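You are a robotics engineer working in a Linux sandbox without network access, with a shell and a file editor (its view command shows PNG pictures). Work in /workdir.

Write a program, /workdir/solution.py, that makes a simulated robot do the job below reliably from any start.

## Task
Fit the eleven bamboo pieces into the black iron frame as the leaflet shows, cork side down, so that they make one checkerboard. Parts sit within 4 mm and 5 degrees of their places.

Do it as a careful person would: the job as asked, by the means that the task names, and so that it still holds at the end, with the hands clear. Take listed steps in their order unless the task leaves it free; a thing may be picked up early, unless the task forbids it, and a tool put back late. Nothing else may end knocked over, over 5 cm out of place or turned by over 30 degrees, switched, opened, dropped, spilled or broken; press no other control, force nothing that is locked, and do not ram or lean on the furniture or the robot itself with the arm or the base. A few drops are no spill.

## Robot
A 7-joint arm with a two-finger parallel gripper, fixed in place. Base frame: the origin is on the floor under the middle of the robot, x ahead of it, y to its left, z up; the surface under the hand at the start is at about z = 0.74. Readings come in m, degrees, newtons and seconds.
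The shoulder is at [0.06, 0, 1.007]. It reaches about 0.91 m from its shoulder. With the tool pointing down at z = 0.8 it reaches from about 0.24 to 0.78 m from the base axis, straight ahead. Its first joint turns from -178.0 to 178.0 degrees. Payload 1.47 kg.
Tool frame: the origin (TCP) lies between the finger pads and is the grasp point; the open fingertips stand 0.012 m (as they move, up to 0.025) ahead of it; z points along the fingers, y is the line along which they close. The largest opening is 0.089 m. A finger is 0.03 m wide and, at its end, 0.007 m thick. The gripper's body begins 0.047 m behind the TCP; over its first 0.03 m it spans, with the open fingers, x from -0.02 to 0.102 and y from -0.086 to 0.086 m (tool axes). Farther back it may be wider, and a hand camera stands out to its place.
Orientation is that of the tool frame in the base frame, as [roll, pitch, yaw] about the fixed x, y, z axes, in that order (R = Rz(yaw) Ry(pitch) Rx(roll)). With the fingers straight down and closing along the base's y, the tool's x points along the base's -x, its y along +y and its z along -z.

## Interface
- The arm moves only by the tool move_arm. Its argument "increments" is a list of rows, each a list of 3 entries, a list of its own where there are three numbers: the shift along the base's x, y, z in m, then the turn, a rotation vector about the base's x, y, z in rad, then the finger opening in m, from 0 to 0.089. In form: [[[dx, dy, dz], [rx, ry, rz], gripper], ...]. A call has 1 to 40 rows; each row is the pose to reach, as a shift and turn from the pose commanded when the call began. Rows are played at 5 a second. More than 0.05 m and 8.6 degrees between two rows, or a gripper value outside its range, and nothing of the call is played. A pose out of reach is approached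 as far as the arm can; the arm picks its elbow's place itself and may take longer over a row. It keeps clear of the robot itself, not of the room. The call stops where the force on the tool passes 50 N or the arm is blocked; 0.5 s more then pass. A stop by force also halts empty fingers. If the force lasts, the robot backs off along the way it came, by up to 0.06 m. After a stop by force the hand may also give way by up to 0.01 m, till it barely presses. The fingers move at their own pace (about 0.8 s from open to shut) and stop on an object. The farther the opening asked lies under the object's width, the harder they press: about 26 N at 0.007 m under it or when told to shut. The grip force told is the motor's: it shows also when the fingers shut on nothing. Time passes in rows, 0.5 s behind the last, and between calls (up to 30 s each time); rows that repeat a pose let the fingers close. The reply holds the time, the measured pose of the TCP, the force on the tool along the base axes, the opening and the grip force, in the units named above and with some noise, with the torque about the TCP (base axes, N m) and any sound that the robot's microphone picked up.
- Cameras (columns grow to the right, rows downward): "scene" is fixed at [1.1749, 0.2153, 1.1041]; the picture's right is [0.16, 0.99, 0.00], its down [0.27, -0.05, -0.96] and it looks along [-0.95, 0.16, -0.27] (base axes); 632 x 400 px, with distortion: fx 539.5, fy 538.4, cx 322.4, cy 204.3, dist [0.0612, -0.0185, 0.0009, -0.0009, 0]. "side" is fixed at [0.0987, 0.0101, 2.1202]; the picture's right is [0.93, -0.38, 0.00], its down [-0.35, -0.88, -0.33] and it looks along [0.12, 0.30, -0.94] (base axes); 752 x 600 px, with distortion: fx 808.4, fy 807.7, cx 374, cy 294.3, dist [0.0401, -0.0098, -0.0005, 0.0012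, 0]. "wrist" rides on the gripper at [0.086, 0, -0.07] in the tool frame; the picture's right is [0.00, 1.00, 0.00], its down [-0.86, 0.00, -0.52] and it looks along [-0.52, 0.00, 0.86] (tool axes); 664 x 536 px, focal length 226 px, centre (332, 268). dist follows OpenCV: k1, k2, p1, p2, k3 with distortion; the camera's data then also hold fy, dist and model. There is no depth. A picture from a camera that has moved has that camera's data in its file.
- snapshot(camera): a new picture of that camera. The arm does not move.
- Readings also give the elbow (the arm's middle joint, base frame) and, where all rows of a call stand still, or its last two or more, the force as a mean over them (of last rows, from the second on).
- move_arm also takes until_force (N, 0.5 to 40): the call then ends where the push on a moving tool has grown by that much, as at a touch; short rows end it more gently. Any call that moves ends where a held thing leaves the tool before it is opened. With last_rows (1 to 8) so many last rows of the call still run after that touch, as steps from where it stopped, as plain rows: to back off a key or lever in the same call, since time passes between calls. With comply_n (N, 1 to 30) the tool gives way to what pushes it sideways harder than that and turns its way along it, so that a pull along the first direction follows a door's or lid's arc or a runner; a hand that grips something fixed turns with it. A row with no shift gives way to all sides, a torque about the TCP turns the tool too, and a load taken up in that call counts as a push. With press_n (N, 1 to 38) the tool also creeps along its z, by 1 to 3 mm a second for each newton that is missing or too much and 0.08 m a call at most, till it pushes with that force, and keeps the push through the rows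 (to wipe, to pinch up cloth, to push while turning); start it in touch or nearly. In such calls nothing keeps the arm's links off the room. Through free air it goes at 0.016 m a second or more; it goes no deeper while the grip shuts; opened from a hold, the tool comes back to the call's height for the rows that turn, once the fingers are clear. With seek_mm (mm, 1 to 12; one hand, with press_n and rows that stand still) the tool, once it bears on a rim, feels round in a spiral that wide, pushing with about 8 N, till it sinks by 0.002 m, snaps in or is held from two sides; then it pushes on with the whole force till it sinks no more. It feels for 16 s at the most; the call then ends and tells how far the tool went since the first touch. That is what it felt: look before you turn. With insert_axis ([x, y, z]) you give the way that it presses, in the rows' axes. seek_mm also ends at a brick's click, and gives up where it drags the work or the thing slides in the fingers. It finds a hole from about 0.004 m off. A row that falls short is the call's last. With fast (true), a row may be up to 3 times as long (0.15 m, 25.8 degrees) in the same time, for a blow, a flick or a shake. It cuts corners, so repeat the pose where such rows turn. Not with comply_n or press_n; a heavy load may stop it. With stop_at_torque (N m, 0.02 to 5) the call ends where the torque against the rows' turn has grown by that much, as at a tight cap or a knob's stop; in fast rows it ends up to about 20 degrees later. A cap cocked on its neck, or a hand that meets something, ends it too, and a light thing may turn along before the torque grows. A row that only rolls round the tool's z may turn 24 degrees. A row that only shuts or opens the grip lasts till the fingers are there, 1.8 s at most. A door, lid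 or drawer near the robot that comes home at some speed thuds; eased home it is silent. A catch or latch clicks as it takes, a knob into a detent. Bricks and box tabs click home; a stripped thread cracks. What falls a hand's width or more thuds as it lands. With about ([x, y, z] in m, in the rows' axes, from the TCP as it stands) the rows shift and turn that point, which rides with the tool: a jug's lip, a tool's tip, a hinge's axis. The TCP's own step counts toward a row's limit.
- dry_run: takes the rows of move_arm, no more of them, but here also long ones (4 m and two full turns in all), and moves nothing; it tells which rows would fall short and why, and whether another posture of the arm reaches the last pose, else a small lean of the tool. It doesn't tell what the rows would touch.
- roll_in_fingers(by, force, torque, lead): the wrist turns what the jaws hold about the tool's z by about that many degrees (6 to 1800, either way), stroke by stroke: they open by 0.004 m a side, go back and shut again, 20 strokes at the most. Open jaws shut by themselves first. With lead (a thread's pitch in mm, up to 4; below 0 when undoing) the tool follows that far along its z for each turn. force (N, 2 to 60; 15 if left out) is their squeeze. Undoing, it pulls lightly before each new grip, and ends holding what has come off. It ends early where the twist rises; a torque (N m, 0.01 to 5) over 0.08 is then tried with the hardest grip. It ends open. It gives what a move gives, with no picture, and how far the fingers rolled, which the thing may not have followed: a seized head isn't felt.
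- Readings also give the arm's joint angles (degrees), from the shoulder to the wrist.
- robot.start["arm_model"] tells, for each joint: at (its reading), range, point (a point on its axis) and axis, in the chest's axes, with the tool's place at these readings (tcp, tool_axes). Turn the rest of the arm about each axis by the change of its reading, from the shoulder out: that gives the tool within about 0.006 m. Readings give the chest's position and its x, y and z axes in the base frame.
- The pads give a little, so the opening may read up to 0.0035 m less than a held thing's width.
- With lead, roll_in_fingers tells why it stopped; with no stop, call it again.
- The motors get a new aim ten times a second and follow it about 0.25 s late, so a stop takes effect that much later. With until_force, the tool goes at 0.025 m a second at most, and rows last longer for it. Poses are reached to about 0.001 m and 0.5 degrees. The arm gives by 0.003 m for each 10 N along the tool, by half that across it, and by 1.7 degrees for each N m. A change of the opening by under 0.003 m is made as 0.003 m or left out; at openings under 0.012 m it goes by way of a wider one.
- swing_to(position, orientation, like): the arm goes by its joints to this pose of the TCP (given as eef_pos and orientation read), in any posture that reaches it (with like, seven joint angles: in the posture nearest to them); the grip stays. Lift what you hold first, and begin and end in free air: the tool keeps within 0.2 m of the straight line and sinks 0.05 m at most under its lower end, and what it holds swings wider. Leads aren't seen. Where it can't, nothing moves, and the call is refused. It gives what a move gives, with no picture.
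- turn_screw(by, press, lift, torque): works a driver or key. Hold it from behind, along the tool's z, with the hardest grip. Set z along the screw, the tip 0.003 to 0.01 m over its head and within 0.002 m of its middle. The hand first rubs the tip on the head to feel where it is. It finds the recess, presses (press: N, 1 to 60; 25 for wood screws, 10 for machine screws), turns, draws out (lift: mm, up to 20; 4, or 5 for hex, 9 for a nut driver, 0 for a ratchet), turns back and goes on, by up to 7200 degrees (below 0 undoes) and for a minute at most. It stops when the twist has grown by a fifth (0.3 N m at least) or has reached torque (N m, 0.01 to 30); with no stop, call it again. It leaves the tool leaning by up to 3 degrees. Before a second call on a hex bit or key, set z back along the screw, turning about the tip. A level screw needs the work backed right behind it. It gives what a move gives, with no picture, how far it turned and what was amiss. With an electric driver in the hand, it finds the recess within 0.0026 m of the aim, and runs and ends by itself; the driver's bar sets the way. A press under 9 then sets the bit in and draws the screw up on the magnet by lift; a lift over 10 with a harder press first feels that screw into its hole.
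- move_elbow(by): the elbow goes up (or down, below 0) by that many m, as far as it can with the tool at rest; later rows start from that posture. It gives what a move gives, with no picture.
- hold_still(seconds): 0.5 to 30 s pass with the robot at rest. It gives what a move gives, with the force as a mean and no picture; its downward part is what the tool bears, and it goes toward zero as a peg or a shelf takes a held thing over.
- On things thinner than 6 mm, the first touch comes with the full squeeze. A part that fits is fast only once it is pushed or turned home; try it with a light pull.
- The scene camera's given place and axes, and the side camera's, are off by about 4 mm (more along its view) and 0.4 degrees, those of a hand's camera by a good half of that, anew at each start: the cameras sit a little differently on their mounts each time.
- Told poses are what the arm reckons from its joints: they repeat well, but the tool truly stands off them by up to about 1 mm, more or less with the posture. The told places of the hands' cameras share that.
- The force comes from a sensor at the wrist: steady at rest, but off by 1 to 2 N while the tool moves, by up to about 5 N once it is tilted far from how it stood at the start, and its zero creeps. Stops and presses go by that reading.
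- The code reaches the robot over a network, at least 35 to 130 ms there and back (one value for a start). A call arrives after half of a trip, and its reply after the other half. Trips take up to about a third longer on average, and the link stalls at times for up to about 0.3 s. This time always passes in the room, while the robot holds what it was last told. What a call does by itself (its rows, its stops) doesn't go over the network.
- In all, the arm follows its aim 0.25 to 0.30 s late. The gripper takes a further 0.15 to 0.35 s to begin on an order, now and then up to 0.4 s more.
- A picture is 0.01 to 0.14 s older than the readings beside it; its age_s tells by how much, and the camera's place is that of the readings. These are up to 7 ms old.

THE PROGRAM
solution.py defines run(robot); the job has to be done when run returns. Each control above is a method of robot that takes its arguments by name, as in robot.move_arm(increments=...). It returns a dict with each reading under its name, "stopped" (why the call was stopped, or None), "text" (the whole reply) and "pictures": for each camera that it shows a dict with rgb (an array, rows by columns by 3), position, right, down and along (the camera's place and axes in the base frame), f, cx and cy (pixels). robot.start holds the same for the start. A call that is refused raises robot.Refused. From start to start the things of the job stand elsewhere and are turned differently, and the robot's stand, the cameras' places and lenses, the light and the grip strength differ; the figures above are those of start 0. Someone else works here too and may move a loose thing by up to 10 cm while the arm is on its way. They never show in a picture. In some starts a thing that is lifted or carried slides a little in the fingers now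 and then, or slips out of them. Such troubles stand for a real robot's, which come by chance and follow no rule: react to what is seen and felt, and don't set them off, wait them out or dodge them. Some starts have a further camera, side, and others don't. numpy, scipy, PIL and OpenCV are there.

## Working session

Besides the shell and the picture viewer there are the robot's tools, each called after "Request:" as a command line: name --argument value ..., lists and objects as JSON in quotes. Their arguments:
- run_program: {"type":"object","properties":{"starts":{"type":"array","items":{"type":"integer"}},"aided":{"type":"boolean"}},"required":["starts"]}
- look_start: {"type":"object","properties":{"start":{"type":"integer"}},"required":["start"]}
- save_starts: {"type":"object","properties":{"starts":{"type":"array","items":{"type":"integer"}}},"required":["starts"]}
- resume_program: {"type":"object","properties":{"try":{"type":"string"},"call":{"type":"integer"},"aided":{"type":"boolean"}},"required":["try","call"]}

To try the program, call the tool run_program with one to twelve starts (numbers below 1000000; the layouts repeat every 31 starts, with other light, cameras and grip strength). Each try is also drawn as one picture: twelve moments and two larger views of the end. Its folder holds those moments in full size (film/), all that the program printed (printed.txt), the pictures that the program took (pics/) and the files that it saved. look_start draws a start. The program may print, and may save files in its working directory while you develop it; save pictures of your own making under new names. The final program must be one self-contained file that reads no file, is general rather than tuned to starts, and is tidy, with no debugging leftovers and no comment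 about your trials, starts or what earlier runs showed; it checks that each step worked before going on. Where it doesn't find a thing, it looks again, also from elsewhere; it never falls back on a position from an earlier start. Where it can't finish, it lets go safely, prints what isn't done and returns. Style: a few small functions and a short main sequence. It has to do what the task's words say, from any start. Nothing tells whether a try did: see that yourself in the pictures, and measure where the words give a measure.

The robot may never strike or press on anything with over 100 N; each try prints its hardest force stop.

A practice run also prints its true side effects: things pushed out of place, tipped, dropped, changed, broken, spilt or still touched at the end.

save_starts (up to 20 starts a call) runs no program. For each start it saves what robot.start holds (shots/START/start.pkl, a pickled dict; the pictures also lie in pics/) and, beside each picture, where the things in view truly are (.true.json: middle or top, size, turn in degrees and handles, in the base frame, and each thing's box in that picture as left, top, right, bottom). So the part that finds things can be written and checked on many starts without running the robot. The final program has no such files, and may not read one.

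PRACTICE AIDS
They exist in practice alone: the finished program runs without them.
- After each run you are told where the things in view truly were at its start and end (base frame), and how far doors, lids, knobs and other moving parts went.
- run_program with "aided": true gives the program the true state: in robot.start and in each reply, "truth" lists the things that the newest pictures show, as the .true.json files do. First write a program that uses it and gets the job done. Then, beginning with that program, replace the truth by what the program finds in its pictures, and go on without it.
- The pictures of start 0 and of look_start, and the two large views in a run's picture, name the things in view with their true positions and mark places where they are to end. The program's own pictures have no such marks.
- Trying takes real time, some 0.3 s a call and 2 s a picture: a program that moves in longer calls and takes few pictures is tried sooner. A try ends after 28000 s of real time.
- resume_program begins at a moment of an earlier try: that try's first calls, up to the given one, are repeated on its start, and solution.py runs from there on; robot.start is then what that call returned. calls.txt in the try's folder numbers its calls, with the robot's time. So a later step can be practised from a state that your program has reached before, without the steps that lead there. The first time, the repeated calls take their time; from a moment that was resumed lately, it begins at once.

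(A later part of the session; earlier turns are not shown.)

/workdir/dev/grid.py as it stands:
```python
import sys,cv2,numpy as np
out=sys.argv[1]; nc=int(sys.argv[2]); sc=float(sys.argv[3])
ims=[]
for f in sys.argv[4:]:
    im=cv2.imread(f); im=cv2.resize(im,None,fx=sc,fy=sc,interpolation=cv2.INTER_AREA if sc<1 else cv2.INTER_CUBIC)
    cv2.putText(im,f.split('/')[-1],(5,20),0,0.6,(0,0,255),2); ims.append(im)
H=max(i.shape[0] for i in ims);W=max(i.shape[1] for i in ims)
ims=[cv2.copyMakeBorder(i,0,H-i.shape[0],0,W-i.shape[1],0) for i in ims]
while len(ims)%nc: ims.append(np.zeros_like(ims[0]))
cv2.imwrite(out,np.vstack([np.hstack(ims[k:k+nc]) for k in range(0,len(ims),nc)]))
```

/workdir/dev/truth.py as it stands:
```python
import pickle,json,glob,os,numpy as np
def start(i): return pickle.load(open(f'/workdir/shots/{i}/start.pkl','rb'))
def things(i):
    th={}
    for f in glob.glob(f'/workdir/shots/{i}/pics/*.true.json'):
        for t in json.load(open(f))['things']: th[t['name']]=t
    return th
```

View /workdir/dev/g.png

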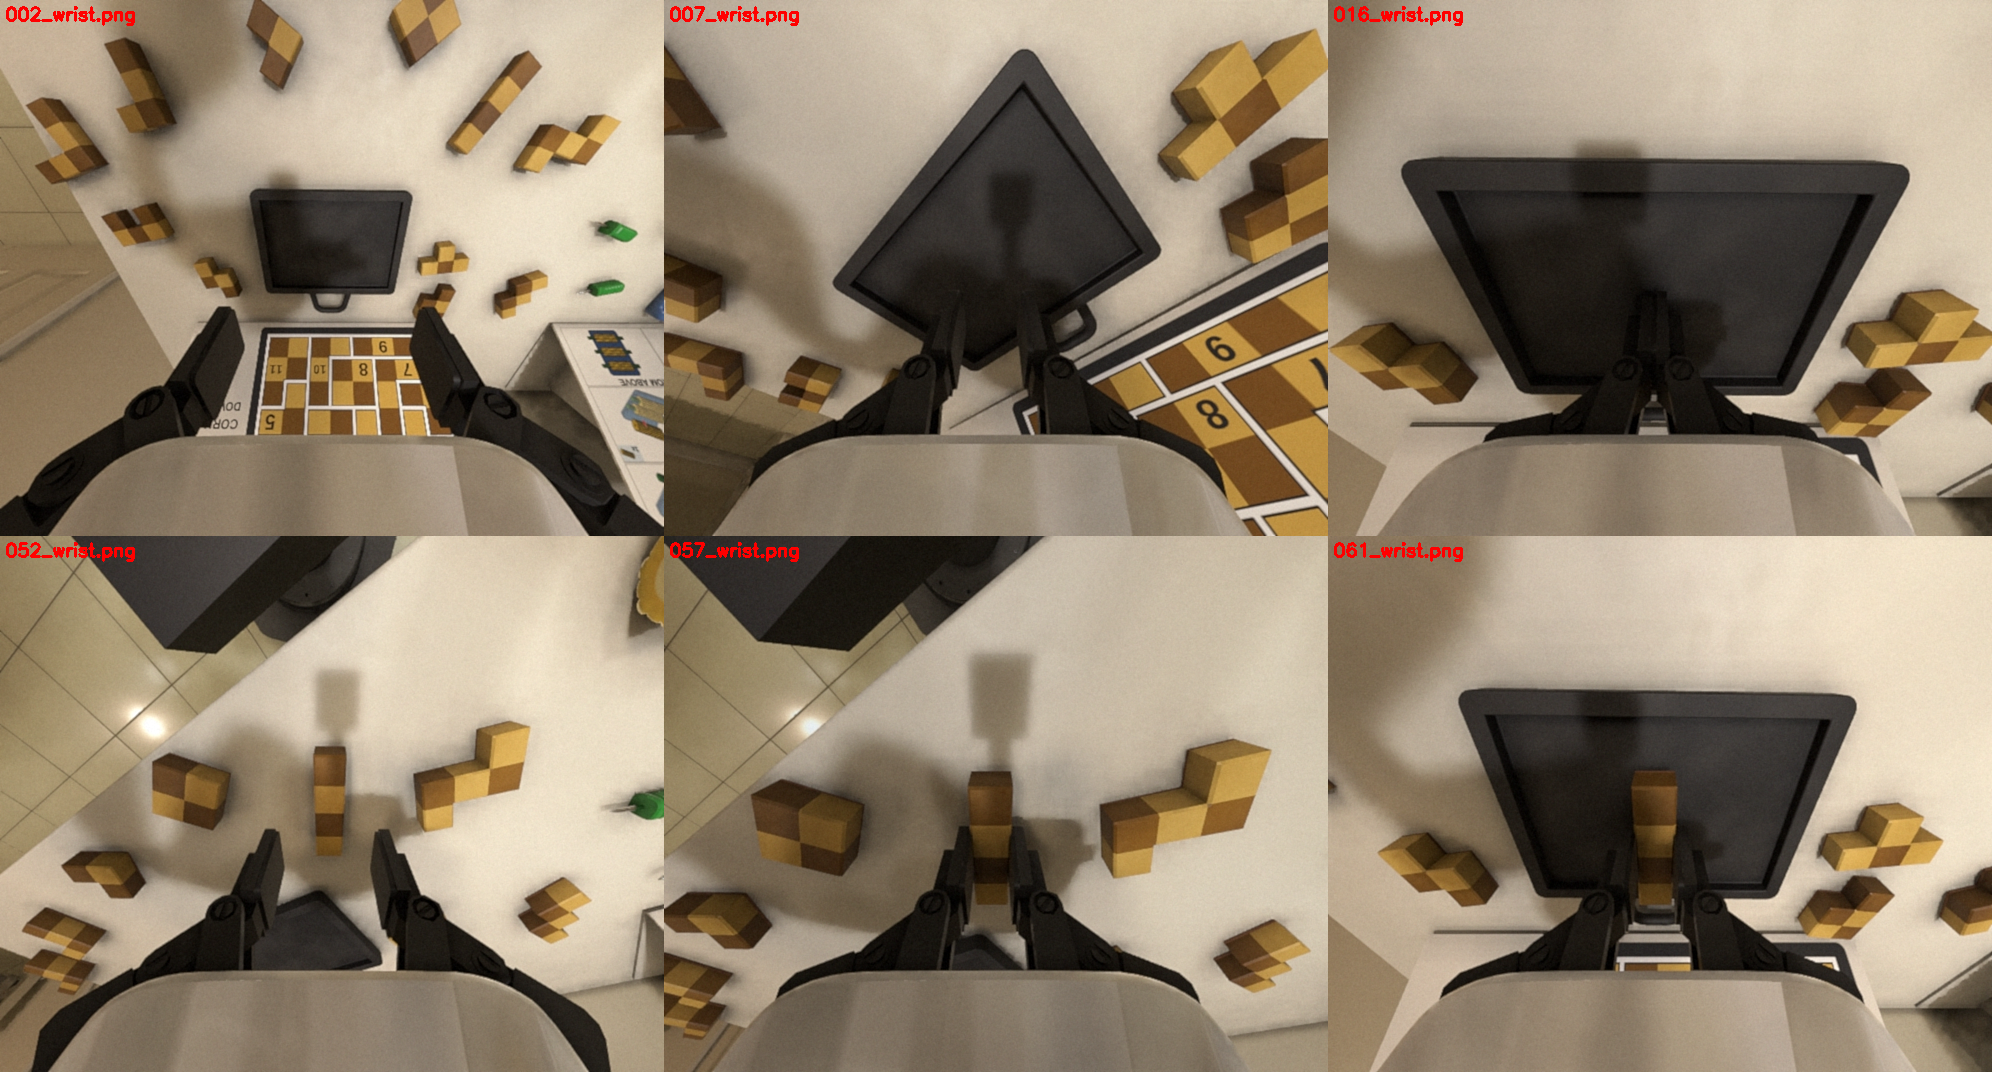

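```bash
cd /workdir; python3 -c "
import cv2,numpy as np
P='runs/004_start0/pics/'
a=cv2.imread(P+'057_wrist.png')[190:390,270:620]
b=cv2.imread(P+'016_wrist.png')[130:330,60:410]
b=np.clip(b.astype(float)*2.5,0,255).astype('uint8')
cv2.imwrite('dev/g.png',cv2.resize(np.vstack([a,b]),None,fx=4,fy=4,interpolation=cv2.INTER_CUBIC))
"
```

```text
(no output)
```

View /workdir/dev/g.png

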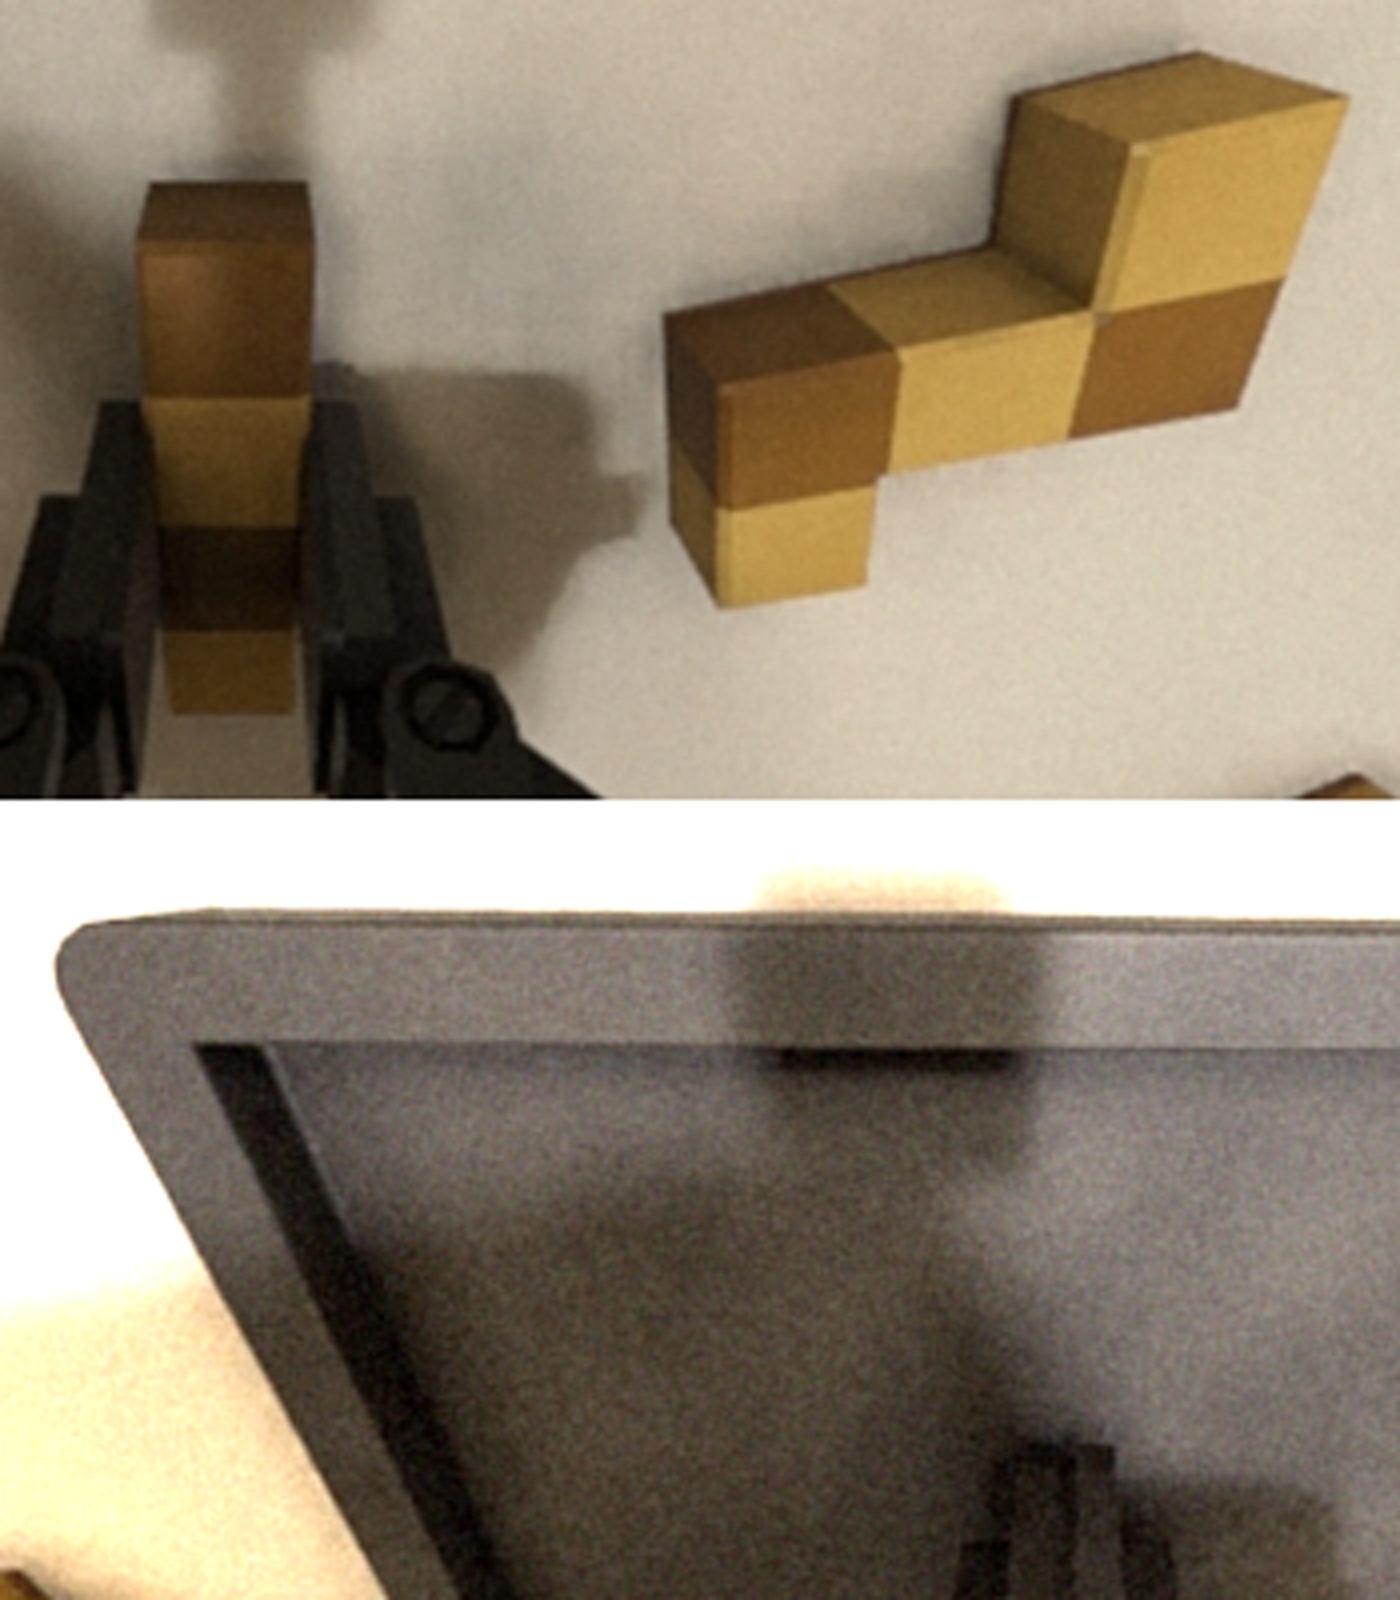

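```bash
cd /workdir
cat > solution.py <<'E'
import numpy as np, pickle, time
from scipy.spatial.transform import Rotation as Rot

def pose(r):
    return np.array(r['eef_pos']), Rot.from_euler('xyz', r['orientation'], degrees=True)
def down(yaw, tilt=0):
    return Rot.from_euler('z', yaw, degrees=True)*Rot.from_euler('y', 180+tilt, degrees=True)
class A:
    def __init__(s, robot):
        s.robot=robot; s.r=robot.start; s.g=0.089; s.log=[]; s.p,s.R=pose(s.r)
    def go(s,p,R=None,g=None,step=0.04,hold=0,**kw):
        p0,R0=s.p,s.R
        if R is None: R=R0
        if g is not None: s.g=g
        d=np.array(p)-p0; rv=(R*R0.inv()).as_rotvec()
        n=int(max(1,np.ceil(np.linalg.norm(d)/step-1e-6),np.ceil(np.degrees(np.linalg.norm(rv))/8)))
        rows=[[list(d*k/n),list(rv*k/n),s.g] for k in range(1,n+1)]
        rows+=[rows[-1]]*hold
        s.r=s.robot.move_arm(increments=rows,**kw)
        s.p,s.R=np.array(p),R
        pm,Rm=pose(s.r)
        print('d',np.round(d*1e3,1),np.degrees(rv).round(1),'err',np.round((pm-s.p)*1e3,1),np.degrees((Rm*R.inv()).as_rotvec()).round(1),s.r['joint angles'],s.r['stopped'] or '')
        return s.r
def run(robot):
    a=A(robot)
    np.set_printoptions(suppress=True)
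    a.go([0.294,0.50,0.9],down(-60),g=0.03)
    def test():
        for k in range(2): a.go(a.p)
        for k in range(3): a.go(a.p+[0,0,-0.01])
        for k in range(4): a.go(a.p+[0.0003,0,0])
        for k in range(4): a.go(a.p+[-0.0003,0,0])
        for k in range(3): a.go(a.p+[0,0,-0.003],step=0.001)
        for k in range(3): a.go(a.p+[0,0.0005,0])
        for k in range(2): a.go(a.p+[0,0,-0.005],step=0.001)
        for k in range(3): a.go(a.p,Rot.from_euler('z',0.2,degrees=True)*a.R)
        for k in range(3): a.go(a.p,Rot.from_euler('z',-0.2,degrees=True)*a.R)
        for k in range(2): a.go(a.p+[0,0,0.02])
        for k in range(2): a.go(a.p+[0,0,-0.01],step=0.002,until_force=3)
    test()
    a.go([0.53,0.53,0.9],down(-135))
    a.go([0.55,0.53,0.86],down(-135))
    test()
    for k in range(6): a.go(a.p+[0.005,0.005,0])
E
```

```text
(no output)
```

Request:
run_program --starts '[0]'

```text
start 0: the program ran to its end; ended at 71 s after 71 calls; force stops 0; side effects: none; picture: runs/005_start0/film.png
truly, at the start (base frame, m): iron frame middle [0.294, 0.52, 0.749], turned -1.0 degrees; long bamboo piece middle [0.137, 0.344, 0.75], turned -122.0 degrees; square bamboo piece middle [0.214, 0.284, 0.75], turned 126.0 degrees; corner bamboo piece middle [0.346, 0.301, 0.75], turned -33.0 degrees; hooked bamboo piece middle [0.481, 0.332, 0.75], turned -168.0 degrees; stepped bamboo piece middle [0.455, 0.547, 0.75], turned 9.0 degrees; tee bamboo piece middle [0.139, 0.512, 0.75], turned -83.0 degrees; notched bamboo piece middle [0.535, 0.466, 0.75], turned 12.0 degrees; thick bamboo piece middle [0.135, 0.591, 0.75], turned 173.0 degrees; zigzag bamboo piece middle [0.006, 0.577, 0.75], turned -66.0 degrees; angle bamboo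 piece middle [0.584, 0.377, 0.75], turned -162.0 degrees; crooked bamboo piece middle [0.047, 0.376, 0.75], turned 73.0 degrees
truly, at the end (base frame, m): iron frame middle [0.294, 0.52, 0.749], turned -1.0 degrees; long bamboo piece middle [0.137, 0.344, 0.75], turned -122.0 degrees; square bamboo piece middle [0.214, 0.284, 0.75], turned 126.0 degrees; corner bamboo piece middle [0.346, 0.301, 0.75], turned -33.0 degrees; hooked bamboo piece middle [0.481, 0.332, 0.75], turned -168.0 degrees; stepped bamboo piece middle [0.455, 0.547, 0.75], turned 9.0 degrees; tee bamboo piece middle [0.139, 0.512, 0.75], turned -83.0 degrees; notched bamboo piece middle [0.535, 0.466, 0.75], turned 12.0 degrees; thick bamboo piece middle [0.135, 0.591, 0.75], turned 173.0 degrees; zigzag bamboo piece middle [0.006, 0.577, 0.75], turned -66.0 degrees; angle bamboo piece middle [0.584, 0.377, 0.75], turned -162.0 degrees; crooked bamboo piece middle [0.047, 0.376, 0.75], turned 73.0 degrees; leaflet middle [0.31, 0.737, 0.873], turned 0.0 degrees
 [-10.6  -1.   18.6] [-0.   0.1  0.1] [49.0, 64.7, -3.7, 37.3, 3.5, 78.2, 1.7] 
d [ 0.  0. -3.] [0. 0. 0.] err [-10.7  -0.8  18.2] [-0.   0.1  0.1] [49.1, 64.8, -3.6, 37.8, 3.5, 77.7, 1.7] 
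d [0.  0.5 0. ] [0. 0. 0.] err [-10.6  -1.3  18.4] [-0.   0.1  0.1] [49.1, 64.7, -3.6, 37.8, 3.5, 77.7, 1.7] 
d [0.  0.5 0. ] [0. 0. 0.] err [-10.4  -0.9  18.7] [-0.   0.1  0.1] [49.1, 65.3, -3.6, 36.6, 3.5, 78.2, 1.7] 
d [0.  0.5 0. ] [0. 0. 0.] err [-10.4  -1.5  18.5] [-0.   0.1  0.1] [49.1, 65.3, -3.6, 36.7, 3.5, 78.2, 1.7] 
d [ 0.  0. -5.] [0. 0. 0.] err [-10.5  -0.7  18.9] [-0.   0.1  0.1] [49.1, 65.7, -3.6, 36.8, 3.5, 77.7, 1.7] 
d [ 0.  0. -5.] [0. 0. 0.] err [-10.3  -0.9  18.3] [-0.   0.1  0.1] [49.1, 65.8, -3.6, 37.5, 3.5, 76.9, 1.7] 
d [0. 0. 0.] [0.  0.  0.2] err [-10.3  -0.9  18.6] [-0.   0.1 -0.1] [49.1, 65.8, -3.6, 37.5, 3.5, 76.9, 1.7] 
d [0. 0. 0.] [0.  0.  0.2] err [-10.3  -0.9  18.5] [-0.   0.1 -0.3] [49.1, 65.8, -3.6, 37.5, 3.5, 76.9, 1.7] 
d [0. 0. 0.] [ 0.  -0.   0.2] err [-10.3  -0.9  18.5] [-0.   0.1 -0. ] [49.0, 65.8, -3.5, 37.5, 3.4, 76.9, 1.2] 
d [0. 0. 0.] [ 0.   0.  -0.2] err [-10.3  -0.9  18.5] [-0.   0.1  0.2] [49.0, 65.8, -3.5, 37.5, 3.4, 76.9, 1.3] 
d [0. 0. 0.] [ 0.  -0.  -0.2] err [-10.3  -0.9  18.5] [-0.   0.1 -0.1] [49.1, 65.8, -3.6, 37.5, 3.5, 76.9, 1.8] 
d [0. 0. 0.] [-0.   0.  -0.2] err [-10.3  -0.9  18.6] [-0.   0.1  0.1] [49.1, 65.8, -3.6, 37.5, 3.5, 76.9, 1.7] 
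d [ 0.  0. 20.] [0. 0. 0.] err [-10.5  -1.2  18.2] [-0.   0.1  0.1] [48.9, 65.7, -3.5, 34.4, 3.4, 80.1, 1.9] 
d [ 0.  0. 20.] [0. 0. 0.] err [-10.8  -1.3  18.7] [-0.   0.1  0.1] [48.7, 67.4, -3.4, 27.9, 3.2, 84.8, 2.1] 
d [  0.   0. -10.] [0. 0. 0.] err [-10.4  -1.1  18.8] [-0.   0.1  0.1] [48.8, 66.6, -3.4, 31.1, 3.2, 82.5, 1.9] 
d [  0.   0. -10.] [0. 0. 0.] err [-10.4  -0.9  18.6] [-0.   0.1  0.1] [48.9, 66.2, -3.4, 33.4, 3.2, 80.5, 1.9] 
d [5. 5. 0.] [0. 0. 0.] err [-12.   -2.1  18.7] [ 0.4 -0.4  0.1] [48.7, 69.2, -3.3, 28.1, 3.1, 82.3, 2.1] 
d [5. 5. 0.] [0. 0. 0.] err [-17.1  -7.1  18.7] [ 0.4 -0.4  0.1] [48.7, 69.2, -3.3, 28.1, 3.1, 82.3, 2.1] 
d [5. 5. 0.] [0. 0. 0.] err [-22.1 -12.1  18.7] [ 0.4 -0.4  0.1] [48.7, 69.2, -3.3, 28.1, 3.1, 82.3, 2.1] 
d [5. 5. 0.] [0. 0. 0.] err [-27.  -17.1  18.7] [ 0.4 -0.4  0.1] [48.7, 69.2, -3.3, 28.1, 3.1, 82.3, 2.1] 
d [5. 5. 0.] [0. 0. 0.] err [-30.6 -21.7  19. ] [ 0.5 -0.5 -0. ] [48.5, 71.2, -3.2, 24.3, 3.0, 83.8, 2.2] 
d [5. 5. 0.] [0. 0. 0.] err [-36.3 -26.6  18.3] [ 0.4 -0.4  0.1] [48.6, 71.2, -3.2, 24.4, 3.0, 83.8, 2.2]
```

```bash
cd /workdir; head -42 runs/005_start0/printed.txt | cut -c1-200
```

```text
d [ -56.6  183.3 -108.6] [  0.  -0. -60.] err [-0.7  0.2 -0.5] [-0.   0.1 -0. ] [56.9, 19.5, 9.0, 103.4, -3.5, 57.4, -52.6] 
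d [0. 0. 0.] [0. 0. 0.] err [-0.6 -0.1 -0.2] [0.  0.1 0. ] [56.9, 19.4, 9.0, 103.5, -3.4, 57.4, -52.7] 
d [0. 0. 0.] [0. 0. 0.] err [-0.6  0.  -0.2] [0.  0.1 0. ] [56.9, 19.4, 9.0, 103.5, -3.4, 57.4, -52.7] 
d [  0.   0. -10.] [0. 0. 0.] err [-0.2  0.3  0.6] [0.  0.1 0. ] [56.9, 20.1, 9.1, 104.1, -3.6, 56.1, -52.6] 
d [  0.   0. -10.] [0. 0. 0.] err [-0.6  0.3  0.1] [0.  0.1 0. ] [56.8, 20.8, 9.1, 104.9, -3.8, 54.6, -52.5] 
d [  0.   0. -10.] [0. 0. 0.] err [-0.5  0.2 -0.5] [-0.   0.1 -0. ] [56.8, 21.7, 9.1, 105.5, -4.1, 53.2, -52.3] 
d [0.3 0.  0. ] [0. 0. 0.] err [-0.7  0.3  0. ] [0.  0.1 0. ] [56.8, 21.7, 9.1, 105.5, -4.1, 53.2, -52.3] 
d [0.3 0.  0. ] [0. 0. 0.] err [ 0.3  0.  -0.1] [0.  0.1 0. ] [56.7, 21.7, 9.0, 105.4, -4.1, 53.2, -52.4] 
d [0.3 0.  0. ] [0. 0. 0.] err [-0.1  0.  -0.2] [0.  0.1 0. ] [56.7, 21.7, 9.1, 105.4, -4.1, 53.2, -52.4] 
d [0.3 0.  0. ] [0. 0. 0.] err [-0.4  0.1 -0.1] [0.  0.1 0. ] [56.7, 21.7, 9.1, 105.4, -4.1, 53.2, -52.4] 
d [-0.3  0.   0. ] [0. 0. 0.] err [-0.1  0.1 -0.1] [0.  0.1 0. ] [56.7, 21.7, 9.1, 105.4, -4.1, 53.2, -52.4] 
d [-0.3  0.   0. ] [0. 0. 0.] err [ 0.2  0.1 -0.1] [0.  0.1 0. ] [56.7, 21.7, 9.1, 105.4, -4.1, 53.2, -52.4] 
d [-0.3  0.   0. ] [0. 0. 0.] err [ 0.5  0.1 -0.1] [0.  0.1 0. ] [56.7, 21.7, 9.1, 105.4, -4.1, 53.2, -52.4] 
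d [-0.3  0.   0. ] [0. 0. 0.] err [-0.5  0.3 -0.1] [0.  0.1 0. ] [56.8, 21.7, 9.1, 105.5, -4.1, 53.2, -52.3] 
d [ 0.  0. -3.] [0. 0. 0.] err [-0.2  0.3 -0.1] [0.  0.1 0. ] [56.8, 21.9, 9.1, 105.6, -4.1, 52.8, -52.3] 
d [ 0.  0. -3.] [0. 0. 0.] err [-0.2  0.3 -0.3] [0.  0.1 0. ] [56.8, 22.2, 9.1, 105.8, -4.2, 52.3, -52.2] 
d [ 0.  0. -3.] [0. 0. 0.] err [-0.1  0.3  0. ] [0.  0.1 0. ] [56.8, 22.4, 9.1, 105.9, -4.3, 52.0, -52.2] 
d [0.  0.5 0. ] [0. 0. 0.] err [-0.1 -0.2  0.1] [0.  0.1 0. ] [56.8, 22.4, 9.1, 106.0, -4.3, 52.0, -52.2] 
d [0.  0.5 0. ] [0. 0. 0.] err [-0.1  0.4  0.2] [0.  0.1 0. ] [56.8, 22.6, 9.1, 105.7, -4.3, 52.1, -52.2] 
d [0.  0.5 0. ] [0. 0. 0.] err [ 0.  -0.1  0.3] [0.  0.1 0. ] [56.8, 22.6, 9.1, 105.7, -4.3, 52.1, -52.2] 
d [ 0.  0. -5.] [0. 0. 0.] err [ 0.1 -0.1 -0.5] [0.  0.1 0. ] [56.8, 23.1, 9.1, 105.9, -4.4, 51.4, -52.1] 
d [ 0.  0. -5.] [0. 0. 0.] err [0.  0.  0.1] [0.  0.1 0. ] [56.8, 23.5, 9.1, 106.2, -4.5, 50.7, -52.0] 
d [0. 0. 0.] [ 0.  -0.   0.2] err [0.1 0.1 0.4] [ 0.   0.1 -0.2] [56.8, 23.5, 9.1, 106.2, -4.5, 50.7, -52.0] 
d [0. 0. 0.] [0.  0.  0.2] err [0.1 0.  0.3] [0.  0.1 0.1] [56.7, 23.5, 9.2, 106.2, -4.6, 50.7, -52.5] 
d [0. 0. 0.] [0.  0.  0.2] err [0.1 0.1 0.3] [ 0.   0.1 -0.1] [56.7, 23.5, 9.2, 106.2, -4.6, 50.7, -52.5] 
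d [0. 0. 0.] [-0.   0.  -0.2] err [0.1 0.1 0.3] [0.  0.1 0.1] [56.7, 23.5, 9.2, 106.2, -4.6, 50.7, -52.5] 
d [0. 0. 0.] [ 0.   0.  -0.2] err [0.1 0.1 0.3] [ 0.   0.1 -0.2] [56.8, 23.5, 9.1, 106.2, -4.5, 50.7, -52.0] 
d [0. 0. 0.] [ 0.   0.  -0.2] err [0.1 0.1 0.3] [0.  0.1 0. ] [56.8, 23.5, 9.1, 106.2, -4.5, 50.7, -52.0] 
d [ 0.  0. 20.] [0. 0. 0.] err [-0.4 -0.5  0.5] [ 0.1  0.1 -0. ] [56.5, 21.7, 9.4, 105.3, -4.2, 53.4, -52.2] 
d [ 0.  0. 20.] [0. 0. 0.] err [-0.3 -0.5 -0.2] [0.  0.1 0. ] [56.3, 20.2, 9.8, 103.9, -3.9, 56.2, -52.4] 
d [  0.   0. -10.] [0. 0. 0.] err [-0.2  0.1  0. ] [0.  0.1 0. ] [56.3, 21.1, 9.8, 104.4, -4.1, 54.9, -52.2] 
d [  0.   0. -10.] [0. 0. 0.] err [ 0.2  0.3 -0.4] [0.  0.1 0. ] [56.3, 22.0, 9.7, 105.0, -4.4, 53.5, -52.1] 
d [236.   28.5  29. ] [ -0.  -0. -75.] err [-0.4  0.1 -0.3] [-0.1  0.2 -0. ] [50.1, 64.1, -6.2, 29.1, 5.7, 87.1, 2.0] 
d [ 20.   0. -40.] [0. 0. 0.] err [-10.8  -1.   18.5] [-0.   0.1  0.1] [49.1, 68.5, -5.9, 24.4, 5.6, 87.2, 1.5] 
d [0. 0. 0.] [0. 0. 0.] err [-10.9  -0.9  18.9] [0.1 0.1 0.1] [49.1, 68.5, -5.9, 24.5, 5.6, 87.2, 1.5] 
d [0. 0. 0.] [0. 0. 0.] err [-10.9  -0.9  18.9] [0.1 0.1 0.1] [49.1, 68.5, -5.9, 24.5, 5.6, 87.2, 1.5] 
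d [  0.   0. -10.] [0. 0. 0.] err [-11.   -0.7  18.2] [-0.1  0.2  0.1] [48.8, 66.5, -3.7, 29.9, 3.5, 83.9, 1.9] 
d [  0.   0. -10.] [0. 0. 0.] err [-11.   -1.3  18.6] [-0.   0.1  0.1] [49.0, 65.0, -3.7, 34.1, 3.5, 81.0, 1.7] 
d [  0.   0. -10.] [0. 0. 0.] err [-10.9  -0.8  18.9] [-0.   0.1  0.1] [49.0, 64.9, -3.7, 36.0, 3.5, 79.3, 1.7] 
d [0.3 0.  0. ] [0. 0. 0.] err [-11.2  -0.9  18.7] [-0.   0.1  0.1] [49.0, 64.9, -3.7, 36.0, 3.5, 79.3, 1.7] 
d [0.3 0.  0. ] [0. 0. 0.] err [-10.2  -1.2  18.7] [-0.   0.1  0.1] [48.9, 65.3, -3.7, 35.2, 3.5, 79.7, 1.7] 
d [0.3 0.  0. ] [0. 0. 0.] err [-10.6  -1.   18.7] [-0.   0.1  0.1] [48.9, 65.3, -3.7, 35.2, 3.5, 79.7, 1.7] 
```

```bash
cd /workdir; python3 - <<'E'
s=open('solution.py').read()
s=s[:s.index('def run')]+'''
def run(robot):
    a=A(robot); log=[]
    rng=np.random.default_rng(0)
    a.go([0.294,0.50,0.9],down(-60),g=0.03)
    def rec(tag):
        pm,Rm=pose(a.r); log.append((tag,a.p.copy(),a.R.as_rotvec(),pm,Rm.as_rotvec(),a.r['joint angles'],a.r['t']))
    rec('0')
    for k in range(120):
        a.go(a.p+rng.normal(size=3)*0.0004); rec('small')
    for k in range(80):
        a.go(a.p+rng.normal(size=3)*0.003); rec('mid')
    for k in range(40):
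        a.go(a.p+rng.normal(size=3)*0.003,hold=3); rec('midhold')
    for k in range(60):
        a.go(a.p,Rot.from_rotvec(rng.normal(size=3)*0.003)*a.R); rec('rot')
    for k in range(30):
        a.go(a.p,Rot.from_rotvec(rng.normal(size=3)*0.02)*a.R); rec('rotmid')
    pickle.dump(log,open('log.pkl','wb'))
'''
s=s.replace("print('d',","0 and print('d',")
open('solution.py','w').write(s)
E
```

```text
(no output)
```

Request:
run_program --starts '[0]'

```text
start 0: the program ran to its end; ended at 293 s after 331 calls; force stops 0; side effects: none; picture: runs/006_start0/film.png
truly, at the start (base frame, m): iron frame middle [0.294, 0.52, 0.749], turned -1.0 degrees; long bamboo piece middle [0.137, 0.344, 0.75], turned -122.0 degrees; square bamboo piece middle [0.214, 0.284, 0.75], turned 126.0 degrees; corner bamboo piece middle [0.346, 0.301, 0.75], turned -33.0 degrees; hooked bamboo piece middle [0.481, 0.332, 0.75], turned -168.0 degrees; stepped bamboo piece middle [0.455, 0.547, 0.75], turned 9.0 degrees; tee bamboo piece middle [0.139, 0.512, 0.75], turned -83.0 degrees; notched bamboo piece middle [0.535, 0.466, 0.75], turned 12.0 degrees; thick bamboo piece middle [0.135, 0.591, 0.75], turned 173.0 degrees; zigzag bamboo piece middle [0.006, 0.577, 0.75], turned -66.0 degrees; angle bamboo piece middle [0.584, 0.377, 0.75], turned -162.0 degrees; crooked bamboo piece middle [0.047, 0.376, 0.75], turned 73.0 degrees
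truly, at the end (base frame, m): iron frame middle [0.294, 0.52, 0.749], turned -1.0 degrees; long bamboo piece middle [0.137, 0.344, 0.75], turned -122.0 degrees; square bamboo piece middle [0.214, 0.284, 0.75], turned 126.0 degrees; corner bamboo piece middle [0.346, 0.301, 0.75], turned -33.0 degrees; hooked bamboo piece middle [0.481, 0.332, 0.75], turned -168.0 degrees; stepped bamboo piece middle [0.455, 0.547, 0.75], turned 9.0 degrees; tee bamboo piece middle [0.139, 0.512, 0.75], turned -83.0 degrees; notched bamboo piece middle [0.535, 0.466, 0.75], turned 12.0 degrees; thick bamboo piece middle [0.135, 0.591, 0.75], turned 173.0 degrees; zigzag bamboo piece middle [0.006, 0.577, 0.75], turned -66.0 degrees; angle bamboo piece middle [0.584, 0.377, 0.75], turned -162.0 degrees; crooked bamboo piece middle [0.047, 0.376, 0.75], turned 73.0 degrees; leaflet middle [0.31, 0.737, 0.873], turned 0.0 degrees; corn holder middle [-0.066, 0.47, 0.749], turned 160.0 degrees; corn holder middle [-0.107, 0.566, 0.749], turned -165.0 degrees; half corn cob middle [-0.11, 0.328, 0.762], turned -10.0 degrees
```

```bash
cd /workdir; python3 - <<'E'
import pickle,glob,numpy as np
from scipy.spatial.transform import Rotation as Rot
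np.set_printoptions(suppress=True,linewidth=200)
L=pickle.load(open(sorted(glob.glob('runs/*/log.pkl'))[-1],'rb'))
for i in range(1,len(L)):
    t=L[i][0]
    want=(L[i][1]-L[i-1][3])*1e3; got=(L[i][3]-L[i-1][3])*1e3
    if t=='small' and i<70 or t=='mid' and i<145 or t=='midhold' and i<210: print(t,want.round(1),got.round(1),(got-want).round(1),np.linalg.norm(want).round(2),np.linalg.norm(got).round(2))
    if t=='rot' and i<265 or t=='rotmid' and i<312:
        w=np.degrees((Rot.from_rotvec(L[i][2])*Rot.from_rotvec(L[i-1][4]).inv()).as_rotvec()); g=np.degrees((Rot.from_rotvec(L[i][4])*Rot.from_rotvec(L[i-1][4]).inv()).as_rotvec())
        print(t,w.round(2),g.round(2),got.round(1))
E
```

```text
small [ 0.6 -0.1  0.6] [0.  0.2 1.1] [-0.6  0.3  0.5] 0.78 1.12
small [ 0.6 -0.5 -0.4] [ 0.   0.  -0.1] [-0.6  0.5  0.3] 0.85 0.1
small [ 1.1 -0.1 -0.6] [ 1.   0.  -0.4] [-0.1  0.1  0.2] 1.26 1.08
small [-0.4 -0.3 -0.2] [-0.1  0.   0. ] [0.3 0.3 0.2] 0.54 0.1
small [-1.2 -0.4 -0.7] [-0.8  0.1 -0.8] [ 0.4  0.5 -0.1] 1.45 1.14
small [-0.7 -0.7  0. ] [-1.4 -0.9 -0.1] [-0.7 -0.2 -0.1] 1.03 1.67
small [0.8 0.6 0.1] [ 0.1  1.1 -0.1] [-0.7  0.5 -0.2] 1.03 1.11
small [ 1.3 -0.8  0.3] [ 1.2 -0.2  0. ] [-0.1  0.6 -0.3] 1.55 1.22
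small [ 0.5 -0.6  0. ] [-0.2  0.  -0.1] [-0.7  0.6 -0.1] 0.72 0.22
small [ 0.3 -0.7  0.2] [ 0.  -1.   0.4] [-0.3 -0.3  0.2] 0.81 1.08
small [-0.1  0.2 -0.3] [ 0.   0.  -0.1] [ 0.1 -0.2  0.2] 0.35 0.1
small [ 0.1  0.3 -0. ] [0. 0. 0.] [-0.1 -0.3  0. ] 0.29 0.0
small [-0.2  0.2  0.3] [0. 0. 0.] [ 0.2 -0.2 -0.3] 0.39 0.0
small [ 0.4 -0.3  0.9] [0.1 0.3 1. ] [-0.3  0.6  0.1] 1.03 1.05
small [ 0.9 -0.3 -0. ] [ 0.8 -0.4  0.1] [-0.1 -0.1  0.1] 0.92 0.9
small [-0.1  0.7  0.7] [-0.6  1.2  0.9] [-0.5  0.5  0.2] 0.98 1.62
small [ 1.3  0.  -0.1] [ 1.   0.  -0.1] [-0.3 -0.  -0. ] 1.27 1.0
small [-0.2  0.   0.3] [-0.1  0.   0. ] [ 0.1 -0.  -0.3] 0.36 0.1
small [-0.6  0.2  0.5] [-1.2  0.  -0.1] [-0.6 -0.2 -0.6] 0.8 1.2
small [ 0.9 -0.3  0.3] [0.2 0.  0.1] [-0.7  0.3 -0.2] 0.94 0.22
small [ 0.5 -0.8  0.9] [ 0.1 -0.9  1.4] [-0.4 -0.1  0.5] 1.26 1.67
small [ 0.2  0.3 -0.6] [-0.1 -0.1 -0.4] [-0.3 -0.4  0.2] 0.7 0.42
small [0.9 0.9 0. ] [0.2 0.9 0.1] [-0.7 -0.   0.1] 1.28 0.93
small [-0.2  0.   0.2] [ 0.  -0.1  0. ] [ 0.2 -0.1 -0.2] 0.27 0.1
small [ 0.2 -0.1  0.9] [-0.1  0.3  1. ] [-0.3  0.4  0.1] 0.97 1.05
small [-0.2 -0.7  0.3] [ 0.  -1.   0.2] [ 0.2 -0.3 -0.1] 0.78 1.02
small [-0.2  1.1  0.2] [-0.8  0.8  0. ] [-0.6 -0.3 -0.2] 1.15 1.13
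small [ 0.4  0.2 -0.2] [0.2 0.  0.1] [-0.2 -0.2  0.3] 0.47 0.22
small [-0.3  0.4 -0.1] [-0.9  0.4 -0.2] [-0.6 -0.  -0.1] 0.55 1.0
small [ 1.1 -0.3  0.8] [ 0.9 -0.4  0.2] [-0.2 -0.1 -0.6] 1.35 1.0
small [0.1 0.7 0.4] [-0.1  0.  -0.1] [-0.2 -0.7 -0.5] 0.84 0.14
small [-0.1  0.8  0.9] [0.  1.1 1. ] [0.1 0.3 0.1] 1.24 1.49
small [-0.1 -0.5 -0.6] [-0.1 -0.9 -1.1] [-0.  -0.4 -0.5] 0.81 1.42
small [-0.5  0.6  0.9] [-1.1  0.2  1.2] [-0.6 -0.4  0.3] 1.18 1.64
small [ 0.5 -0.   0. ] [ 0.1 -0.1 -0.2] [-0.4 -0.1 -0.2] 0.51 0.24
small [-0.1 -0.2  0.5] [0.  0.1 0. ] [ 0.1  0.3 -0.5] 0.51 0.1
small [-1.  -0.1  0.2] [-1.   0.1  0.1] [ 0.   0.2 -0.1] 1.04 1.01
small [ 0.  -0.3  0.2] [0.1 0.  0.1] [ 0.1  0.3 -0.1] 0.35 0.14
small [ 0.2 -0.6  0.7] [ 0.1 -0.3  0.9] [-0.1  0.3  0.2] 0.92 0.95
small [0.4 0.1 0.2] [ 0.   0.  -0.1] [-0.4 -0.1 -0.3] 0.47 0.1
small [0.7 0.4 0.4] [-0.1  0.   0. ] [-0.8 -0.4 -0.4] 0.9 0.1
small [0.2 0.3 0.1] [0.1 0.  0. ] [-0.1 -0.3 -0.1] 0.42 0.1
small [-0.4  0.4 -0.2] [-1.2  0.3 -0.1] [-0.8 -0.1  0.1] 0.63 1.24
small [ 0.4 -0.3  0. ] [ 0.2 -0.1  0.1] [-0.2  0.2  0.1] 0.46 0.24
small [ 0.3  0.4 -0.1] [0.  0.1 0. ] [-0.3 -0.3  0.1] 0.48 0.1
small [0.7 0.8 0.4] [0.2 1.1 0.2] [-0.5  0.3 -0.2] 1.16 1.14
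small [-0.4  0.2  0.3] [-1.2  0.1 -0.1] [-0.8 -0.1 -0.4] 0.57 1.21
small [1.  0.3 0.6] [0.1 0.  0.1] [-0.9 -0.3 -0.5] 1.15 0.14
small [ 1.   0.1 -0.3] [ 0.   0.  -0.1] [-1.  -0.1  0.2] 1.02 0.1
small [ 0.9 -0.2  0.3] [0.  0.  0.1] [-0.9  0.2 -0.2] 0.99 0.1
small [ 0.8 -0.2 -0.2] [0. 0. 0.] [-0.8  0.2  0.2] 0.86 0.0
small [ 0.6 -0.2 -0.8] [ 0.  -0.1 -1.4] [-0.6  0.1 -0.6] 1.01 1.4
small [ 0.7 -0.1  0.1] [0.  0.  0.2] [-0.7  0.1  0.1] 0.76 0.2
small [-0.2  0.1 -0.2] [-0.9  0.3  0.1] [-0.7  0.2  0.3] 0.29 0.95
small [ 0.5 -0.3  0.5] [ 0.1 -0.1  0.1] [-0.4  0.2 -0.4] 0.72 0.17
small [ 0.3 -0.2 -0.2] [0.  0.1 0. ] [-0.3  0.3  0.2] 0.46 0.1
small [1.  0.1 0.2] [ 1.1 -0.4  0. ] [ 0.1 -0.5 -0.2] 1.02 1.17
small [-0.1  0.9  0.3] [-0.1  0.  -0.2] [-0.  -0.9 -0.5] 0.92 0.22
small [ 0.3  0.8 -0.1] [0.  0.  0.1] [-0.3 -0.8  0.2] 0.84 0.1
small [ 0.7  0.  -0.2] [0. 0. 0.] [-0.7 -0.   0.2] 0.72 0.0
small [ 0.6 -0.4 -0. ] [0. 0. 0.] [-0.6  0.4  0. ] 0.72 0.0
small [ 0.5 -0.6  0.2] [-0.1 -1.   0. ] [-0.6 -0.4 -0.2] 0.8 1.0
small [0.4 1.  0.3] [-0.1  1.2  0. ] [-0.5  0.2 -0.3] 1.13 1.2
small [ 0.3 -1.  -0.2] [ 0.2 -1.1  0.1] [-0.1 -0.1  0.3] 1.06 1.12
small [ 0.6  0.1 -0.4] [0.  0.1 0. ] [-0.6  0.   0.4] 0.7 0.1
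small [ 1.2 -0.5 -0.6] [ 1.1 -0.1 -1.3] [-0.1  0.4 -0.7] 1.48 1.71
small [-0.1 -0.2  0.4] [-0.1  0.   0.1] [-0.   0.2 -0.3] 0.46 0.14
small [-0.2 -0.8  0.6] [-0.2 -1.2 -0.1] [ 0.  -0.4 -0.7] 1.05 1.22
small [0.3 0.2 0.8] [-0.1  0.   0.1] [-0.4 -0.2 -0.7] 0.85 0.14
mid [-3.3  6.5  3.3] [-4.3  6.5  3.6] [-1.  -0.   0.3] 8.02 8.58
mid [-0.1 -2.4 -3.2] [-0.5 -2.6 -2.9] [-0.4 -0.2  0.3] 4.01 3.93
mid [ 0.7 -1.8 -2.6] [-0.2 -1.9 -2.3] [-0.9 -0.1  0.3] 3.22 2.99
mid [ 3.4  1.2 -1.5] [ 2.3  1.5 -2.2] [-1.1  0.3 -0.7] 3.87 3.52
mid [ 3.3  3.8 -2.5] [ 2.1  3.9 -2.7] [-1.2  0.1 -0.2] 5.64 5.19
mid [-0.6  2.7  2.3] [-1.9  2.8  2.8] [-1.3  0.1  0.5] 3.65 4.39
mid [ 2.   3.4 -3.7] [ 0.8  3.7 -4. ] [-1.2  0.3 -0.3] 5.44 5.51
mid [-3.3 -2.9  0.6] [-3.7 -2.3  1.2] [-0.4  0.6  0.6] 4.41 4.52
mid [-2.  -2.  -3.5] [-2.9 -2.1 -3.9] [-0.9 -0.1 -0.4] 4.51 5.29
mid [-0.9 -2.9  1.5] [-1.3 -3.   1.1] [-0.4 -0.1 -0.4] 3.44 3.45
mid [ 2.7 -1.4 -0.2] [ 1.8 -1.6  0.2] [-0.9 -0.2  0.4] 3.09 2.42
mid [-0.8  1.8 -0.2] [-2.1  1.5  0.1] [-1.3 -0.3  0.3] 1.98 2.58
mid [ 6.1 -3.   0.8] [ 5.  -2.8  0.9] [-1.1  0.2  0.1] 6.83 5.8
mid [ 2.4 -1.3  1.7] [ 2.1 -1.4  2.2] [-0.3 -0.1  0.5] 3.21 3.35
mid [-4.   6.5 -4.5] [-4.6  6.2 -4.3] [-0.6 -0.3  0.2] 8.88 8.84
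mid [ 3.4 -3.1  3.2] [ 2.8 -3.1  3. ] [-0.6 -0.  -0.2] 5.57 5.14
mid [-0.6  0.5  0.4] [-1.  -0.1  0.3] [-0.4 -0.6 -0.1] 0.86 1.05
mid [ 3.7 -0.4 -8.8] [ 3.3 -0.1 -8.3] [-0.4  0.3  0.5] 9.59 8.93
mid [-1.9  0.3 -1.9] [-3.3  0.7 -1.8] [-1.4  0.4  0.1] 2.65 3.82
mid [ 3.7  2.6 -0.5] [ 2.7  2.8 -0.2] [-1.   0.2  0.3] 4.61 3.89
mid [-3.4  4.   3. ] [-4.4  4.   3. ] [-1.  0.  0.] 6.03 6.66
mid [ 0.1  6.3 -1.1] [-0.8  6.7 -0.9] [-0.9  0.4  0.2] 6.41 6.81
mid [-2.5 -0.9  3. ] [-3.6 -0.8  3.1] [-1.1  0.1  0.1] 4.05 4.82
mid [-1.7  5.8 -2.8] [-2.9  5.7 -2.6] [-1.2 -0.1  0.2] 6.66 6.9
midhold [-2.9 -4.1 -1. ] [-4.1 -4.5 -1.1] [-1.2 -0.4 -0.1] 5.09 6.19
midhold [8.1 1.2 2.4] [6.8 1.3 2.4] [-1.3  0.1 -0. ] 8.51 7.33
midhold [ 1.9  2.3 -4. ] [ 1.2  1.9 -3.8] [-0.7 -0.4  0.2] 4.98 4.41
midhold [-0.6  1.2 -0.3] [-2.   1.2 -0.2] [-1.4  0.   0.1] 1.34 2.34
midhold [ 0.8 -2.  -0.8] [-0.3 -2.1 -1.2] [-1.1 -0.1 -0.4] 2.34 2.44
midhold [-1.2 -7.2 -3.2] [-2.2 -7.3 -3.2] [-1.  -0.1  0. ] 7.96 8.27
midhold [2.4 4.8 5.4] [1.7 4.1 5.2] [-0.7 -0.7 -0.2] 7.63 6.84
midhold [1.  3.4 3. ] [-0.4  2.7  3. ] [-1.4 -0.7  0. ] 4.59 4.06
midhold [-0.7 -4.4  0. ] [-1.9 -4.5 -0.2] [-1.2 -0.1 -0.2] 4.48 4.89
rot [-0.01  0.01  0.08] [0. 0. 0.] [-0.1  0.   0. ]
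rot [-0.06  0.21  0.02] [0. 0. 0.] [ 0.   0.  -0.1]
rot [-0.31  0.36  0.34] [-0.44  0.55  0.5 ] [0.4 0.1 0. ]
rot [-0.03 -0.21 -0.28] [0. 0. 0.] [-0.2  0.   0.1]
rot [-0.1  -0.21 -0.49] [-0.  -0.  -0.5] [ 0.  -0.1  0. ]
rot [-0.15 -0.46 -0.09] [-0.06 -0.5   0.  ] [-0.2  0.1  0. ]
rot [-0.29 -0.14 -0.39] [-0.5   0.06 -0.5 ] [-0.1  0.  -0.2]
rot [ 0.41 -0.12 -0.21] [ 0.5  -0.06  0.  ] [0.  0.1 0. ]
rot [-0.19 -0.17 -0.34] [-0.  -0.  -0.5] [-0.1  0.1 -0.2]
rot [-0.44 -0.04  0.1 ] [-0.54  0.16 -0.  ] [-0.1  0.  -0.6]
rot [ 0.19 -0.1   0.34] [ 0.05 -0.09  0.  ] [0.1 0.  0.4]
rot [-0.17  0.29  0.55] [-0.  -0.   0.5] [0.1 0.  0. ]
rot [-0.07  0.69  0.09] [ 0.06  0.5  -0.  ] [ 0.2 -0.1  0. ]
rot [0.   0.07 0.29] [0. 0. 0.] [-0.1  0.1  0. ]
rot [ 0.03 -0.01  0.65] [-0.  -0.   0.5] [0. 0. 0.]
rot [-0.02 -0.    0.12] [0. 0. 0.] [0. 0. 0.]
rot [-0.15  0.09  0.25] [0. 0. 0.] [-0.1  0.   0. ]
rot [-0.09 -0.32  0.42] [-0.06 -0.5   0.5 ] [-0.2  0.1  0. ]
rot [-0.09 -0.03  0.02] [0. 0. 0.] [ 0.2 -0.1  0. ]
rot [ 0.   -0.21  0.44] [0.  0.  0.5] [0. 0. 0.]
rot [-0.2  -0.51 -0.25] [-0.05 -0.5   0.01] [-0.1  0.1  0. ]
rot [ 0.09 -0.04 -0.32] [-0.  -0.  -0.5] [-0.1  0.   0. ]
rot [ 0.08 -0.15  0.06] [0. 0. 0.] [ 0.1 -0.1  0. ]
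rot [-0.03 -0.02  0.23] [0. 0. 0.] [0. 0. 0.]
rotmid [-0.88  1.4   0.68] [-0.82  1.14  0.55] [ 0.3  0.2 -0.1]
rotmid [-2.06  1.47 -1.1 ] [-2.02  1.57 -1.01] [-0.5 -1.2  0.1]
rotmid [-0.24  0.66 -0.43] [-0.36  0.6  -0.54] [0.4 0.3 0.1]
rotmid [ 1.41  0.93 -1.7 ] [ 1.38  1.02 -1.81] [-0.7  0.3  0.2]
rotmid [-0.51  0.23 -0.56] [-0.49  0.07 -0.61] [ 0.5 -0.1 -0.3]
rotmid [-0.27  1.08  0.41] [-0.35  1.06  0.57] [0.  0.3 0.4]
rotmid [-0.97  0.22 -0.86] [-0.99  0.15 -1.02] [0.4 0.1 0. ]
rotmid [-1.38 -1.22  0.49] [-1.22 -1.33  0.43] [-0.2 -0.8 -0.4]
rotmid [-0.19  0.11 -1.26] [ 0.  0. -1.] [-0.4  0.1  0.2]
rotmid [-0.4  -1.07 -1.32] [-0.18 -0.98 -1.24] [-0.1  0.   0.2]
rotmid [-0.41 -1.67  0.68] [-0.15 -1.52  0.52] [0.9 0.1 0. ]
```

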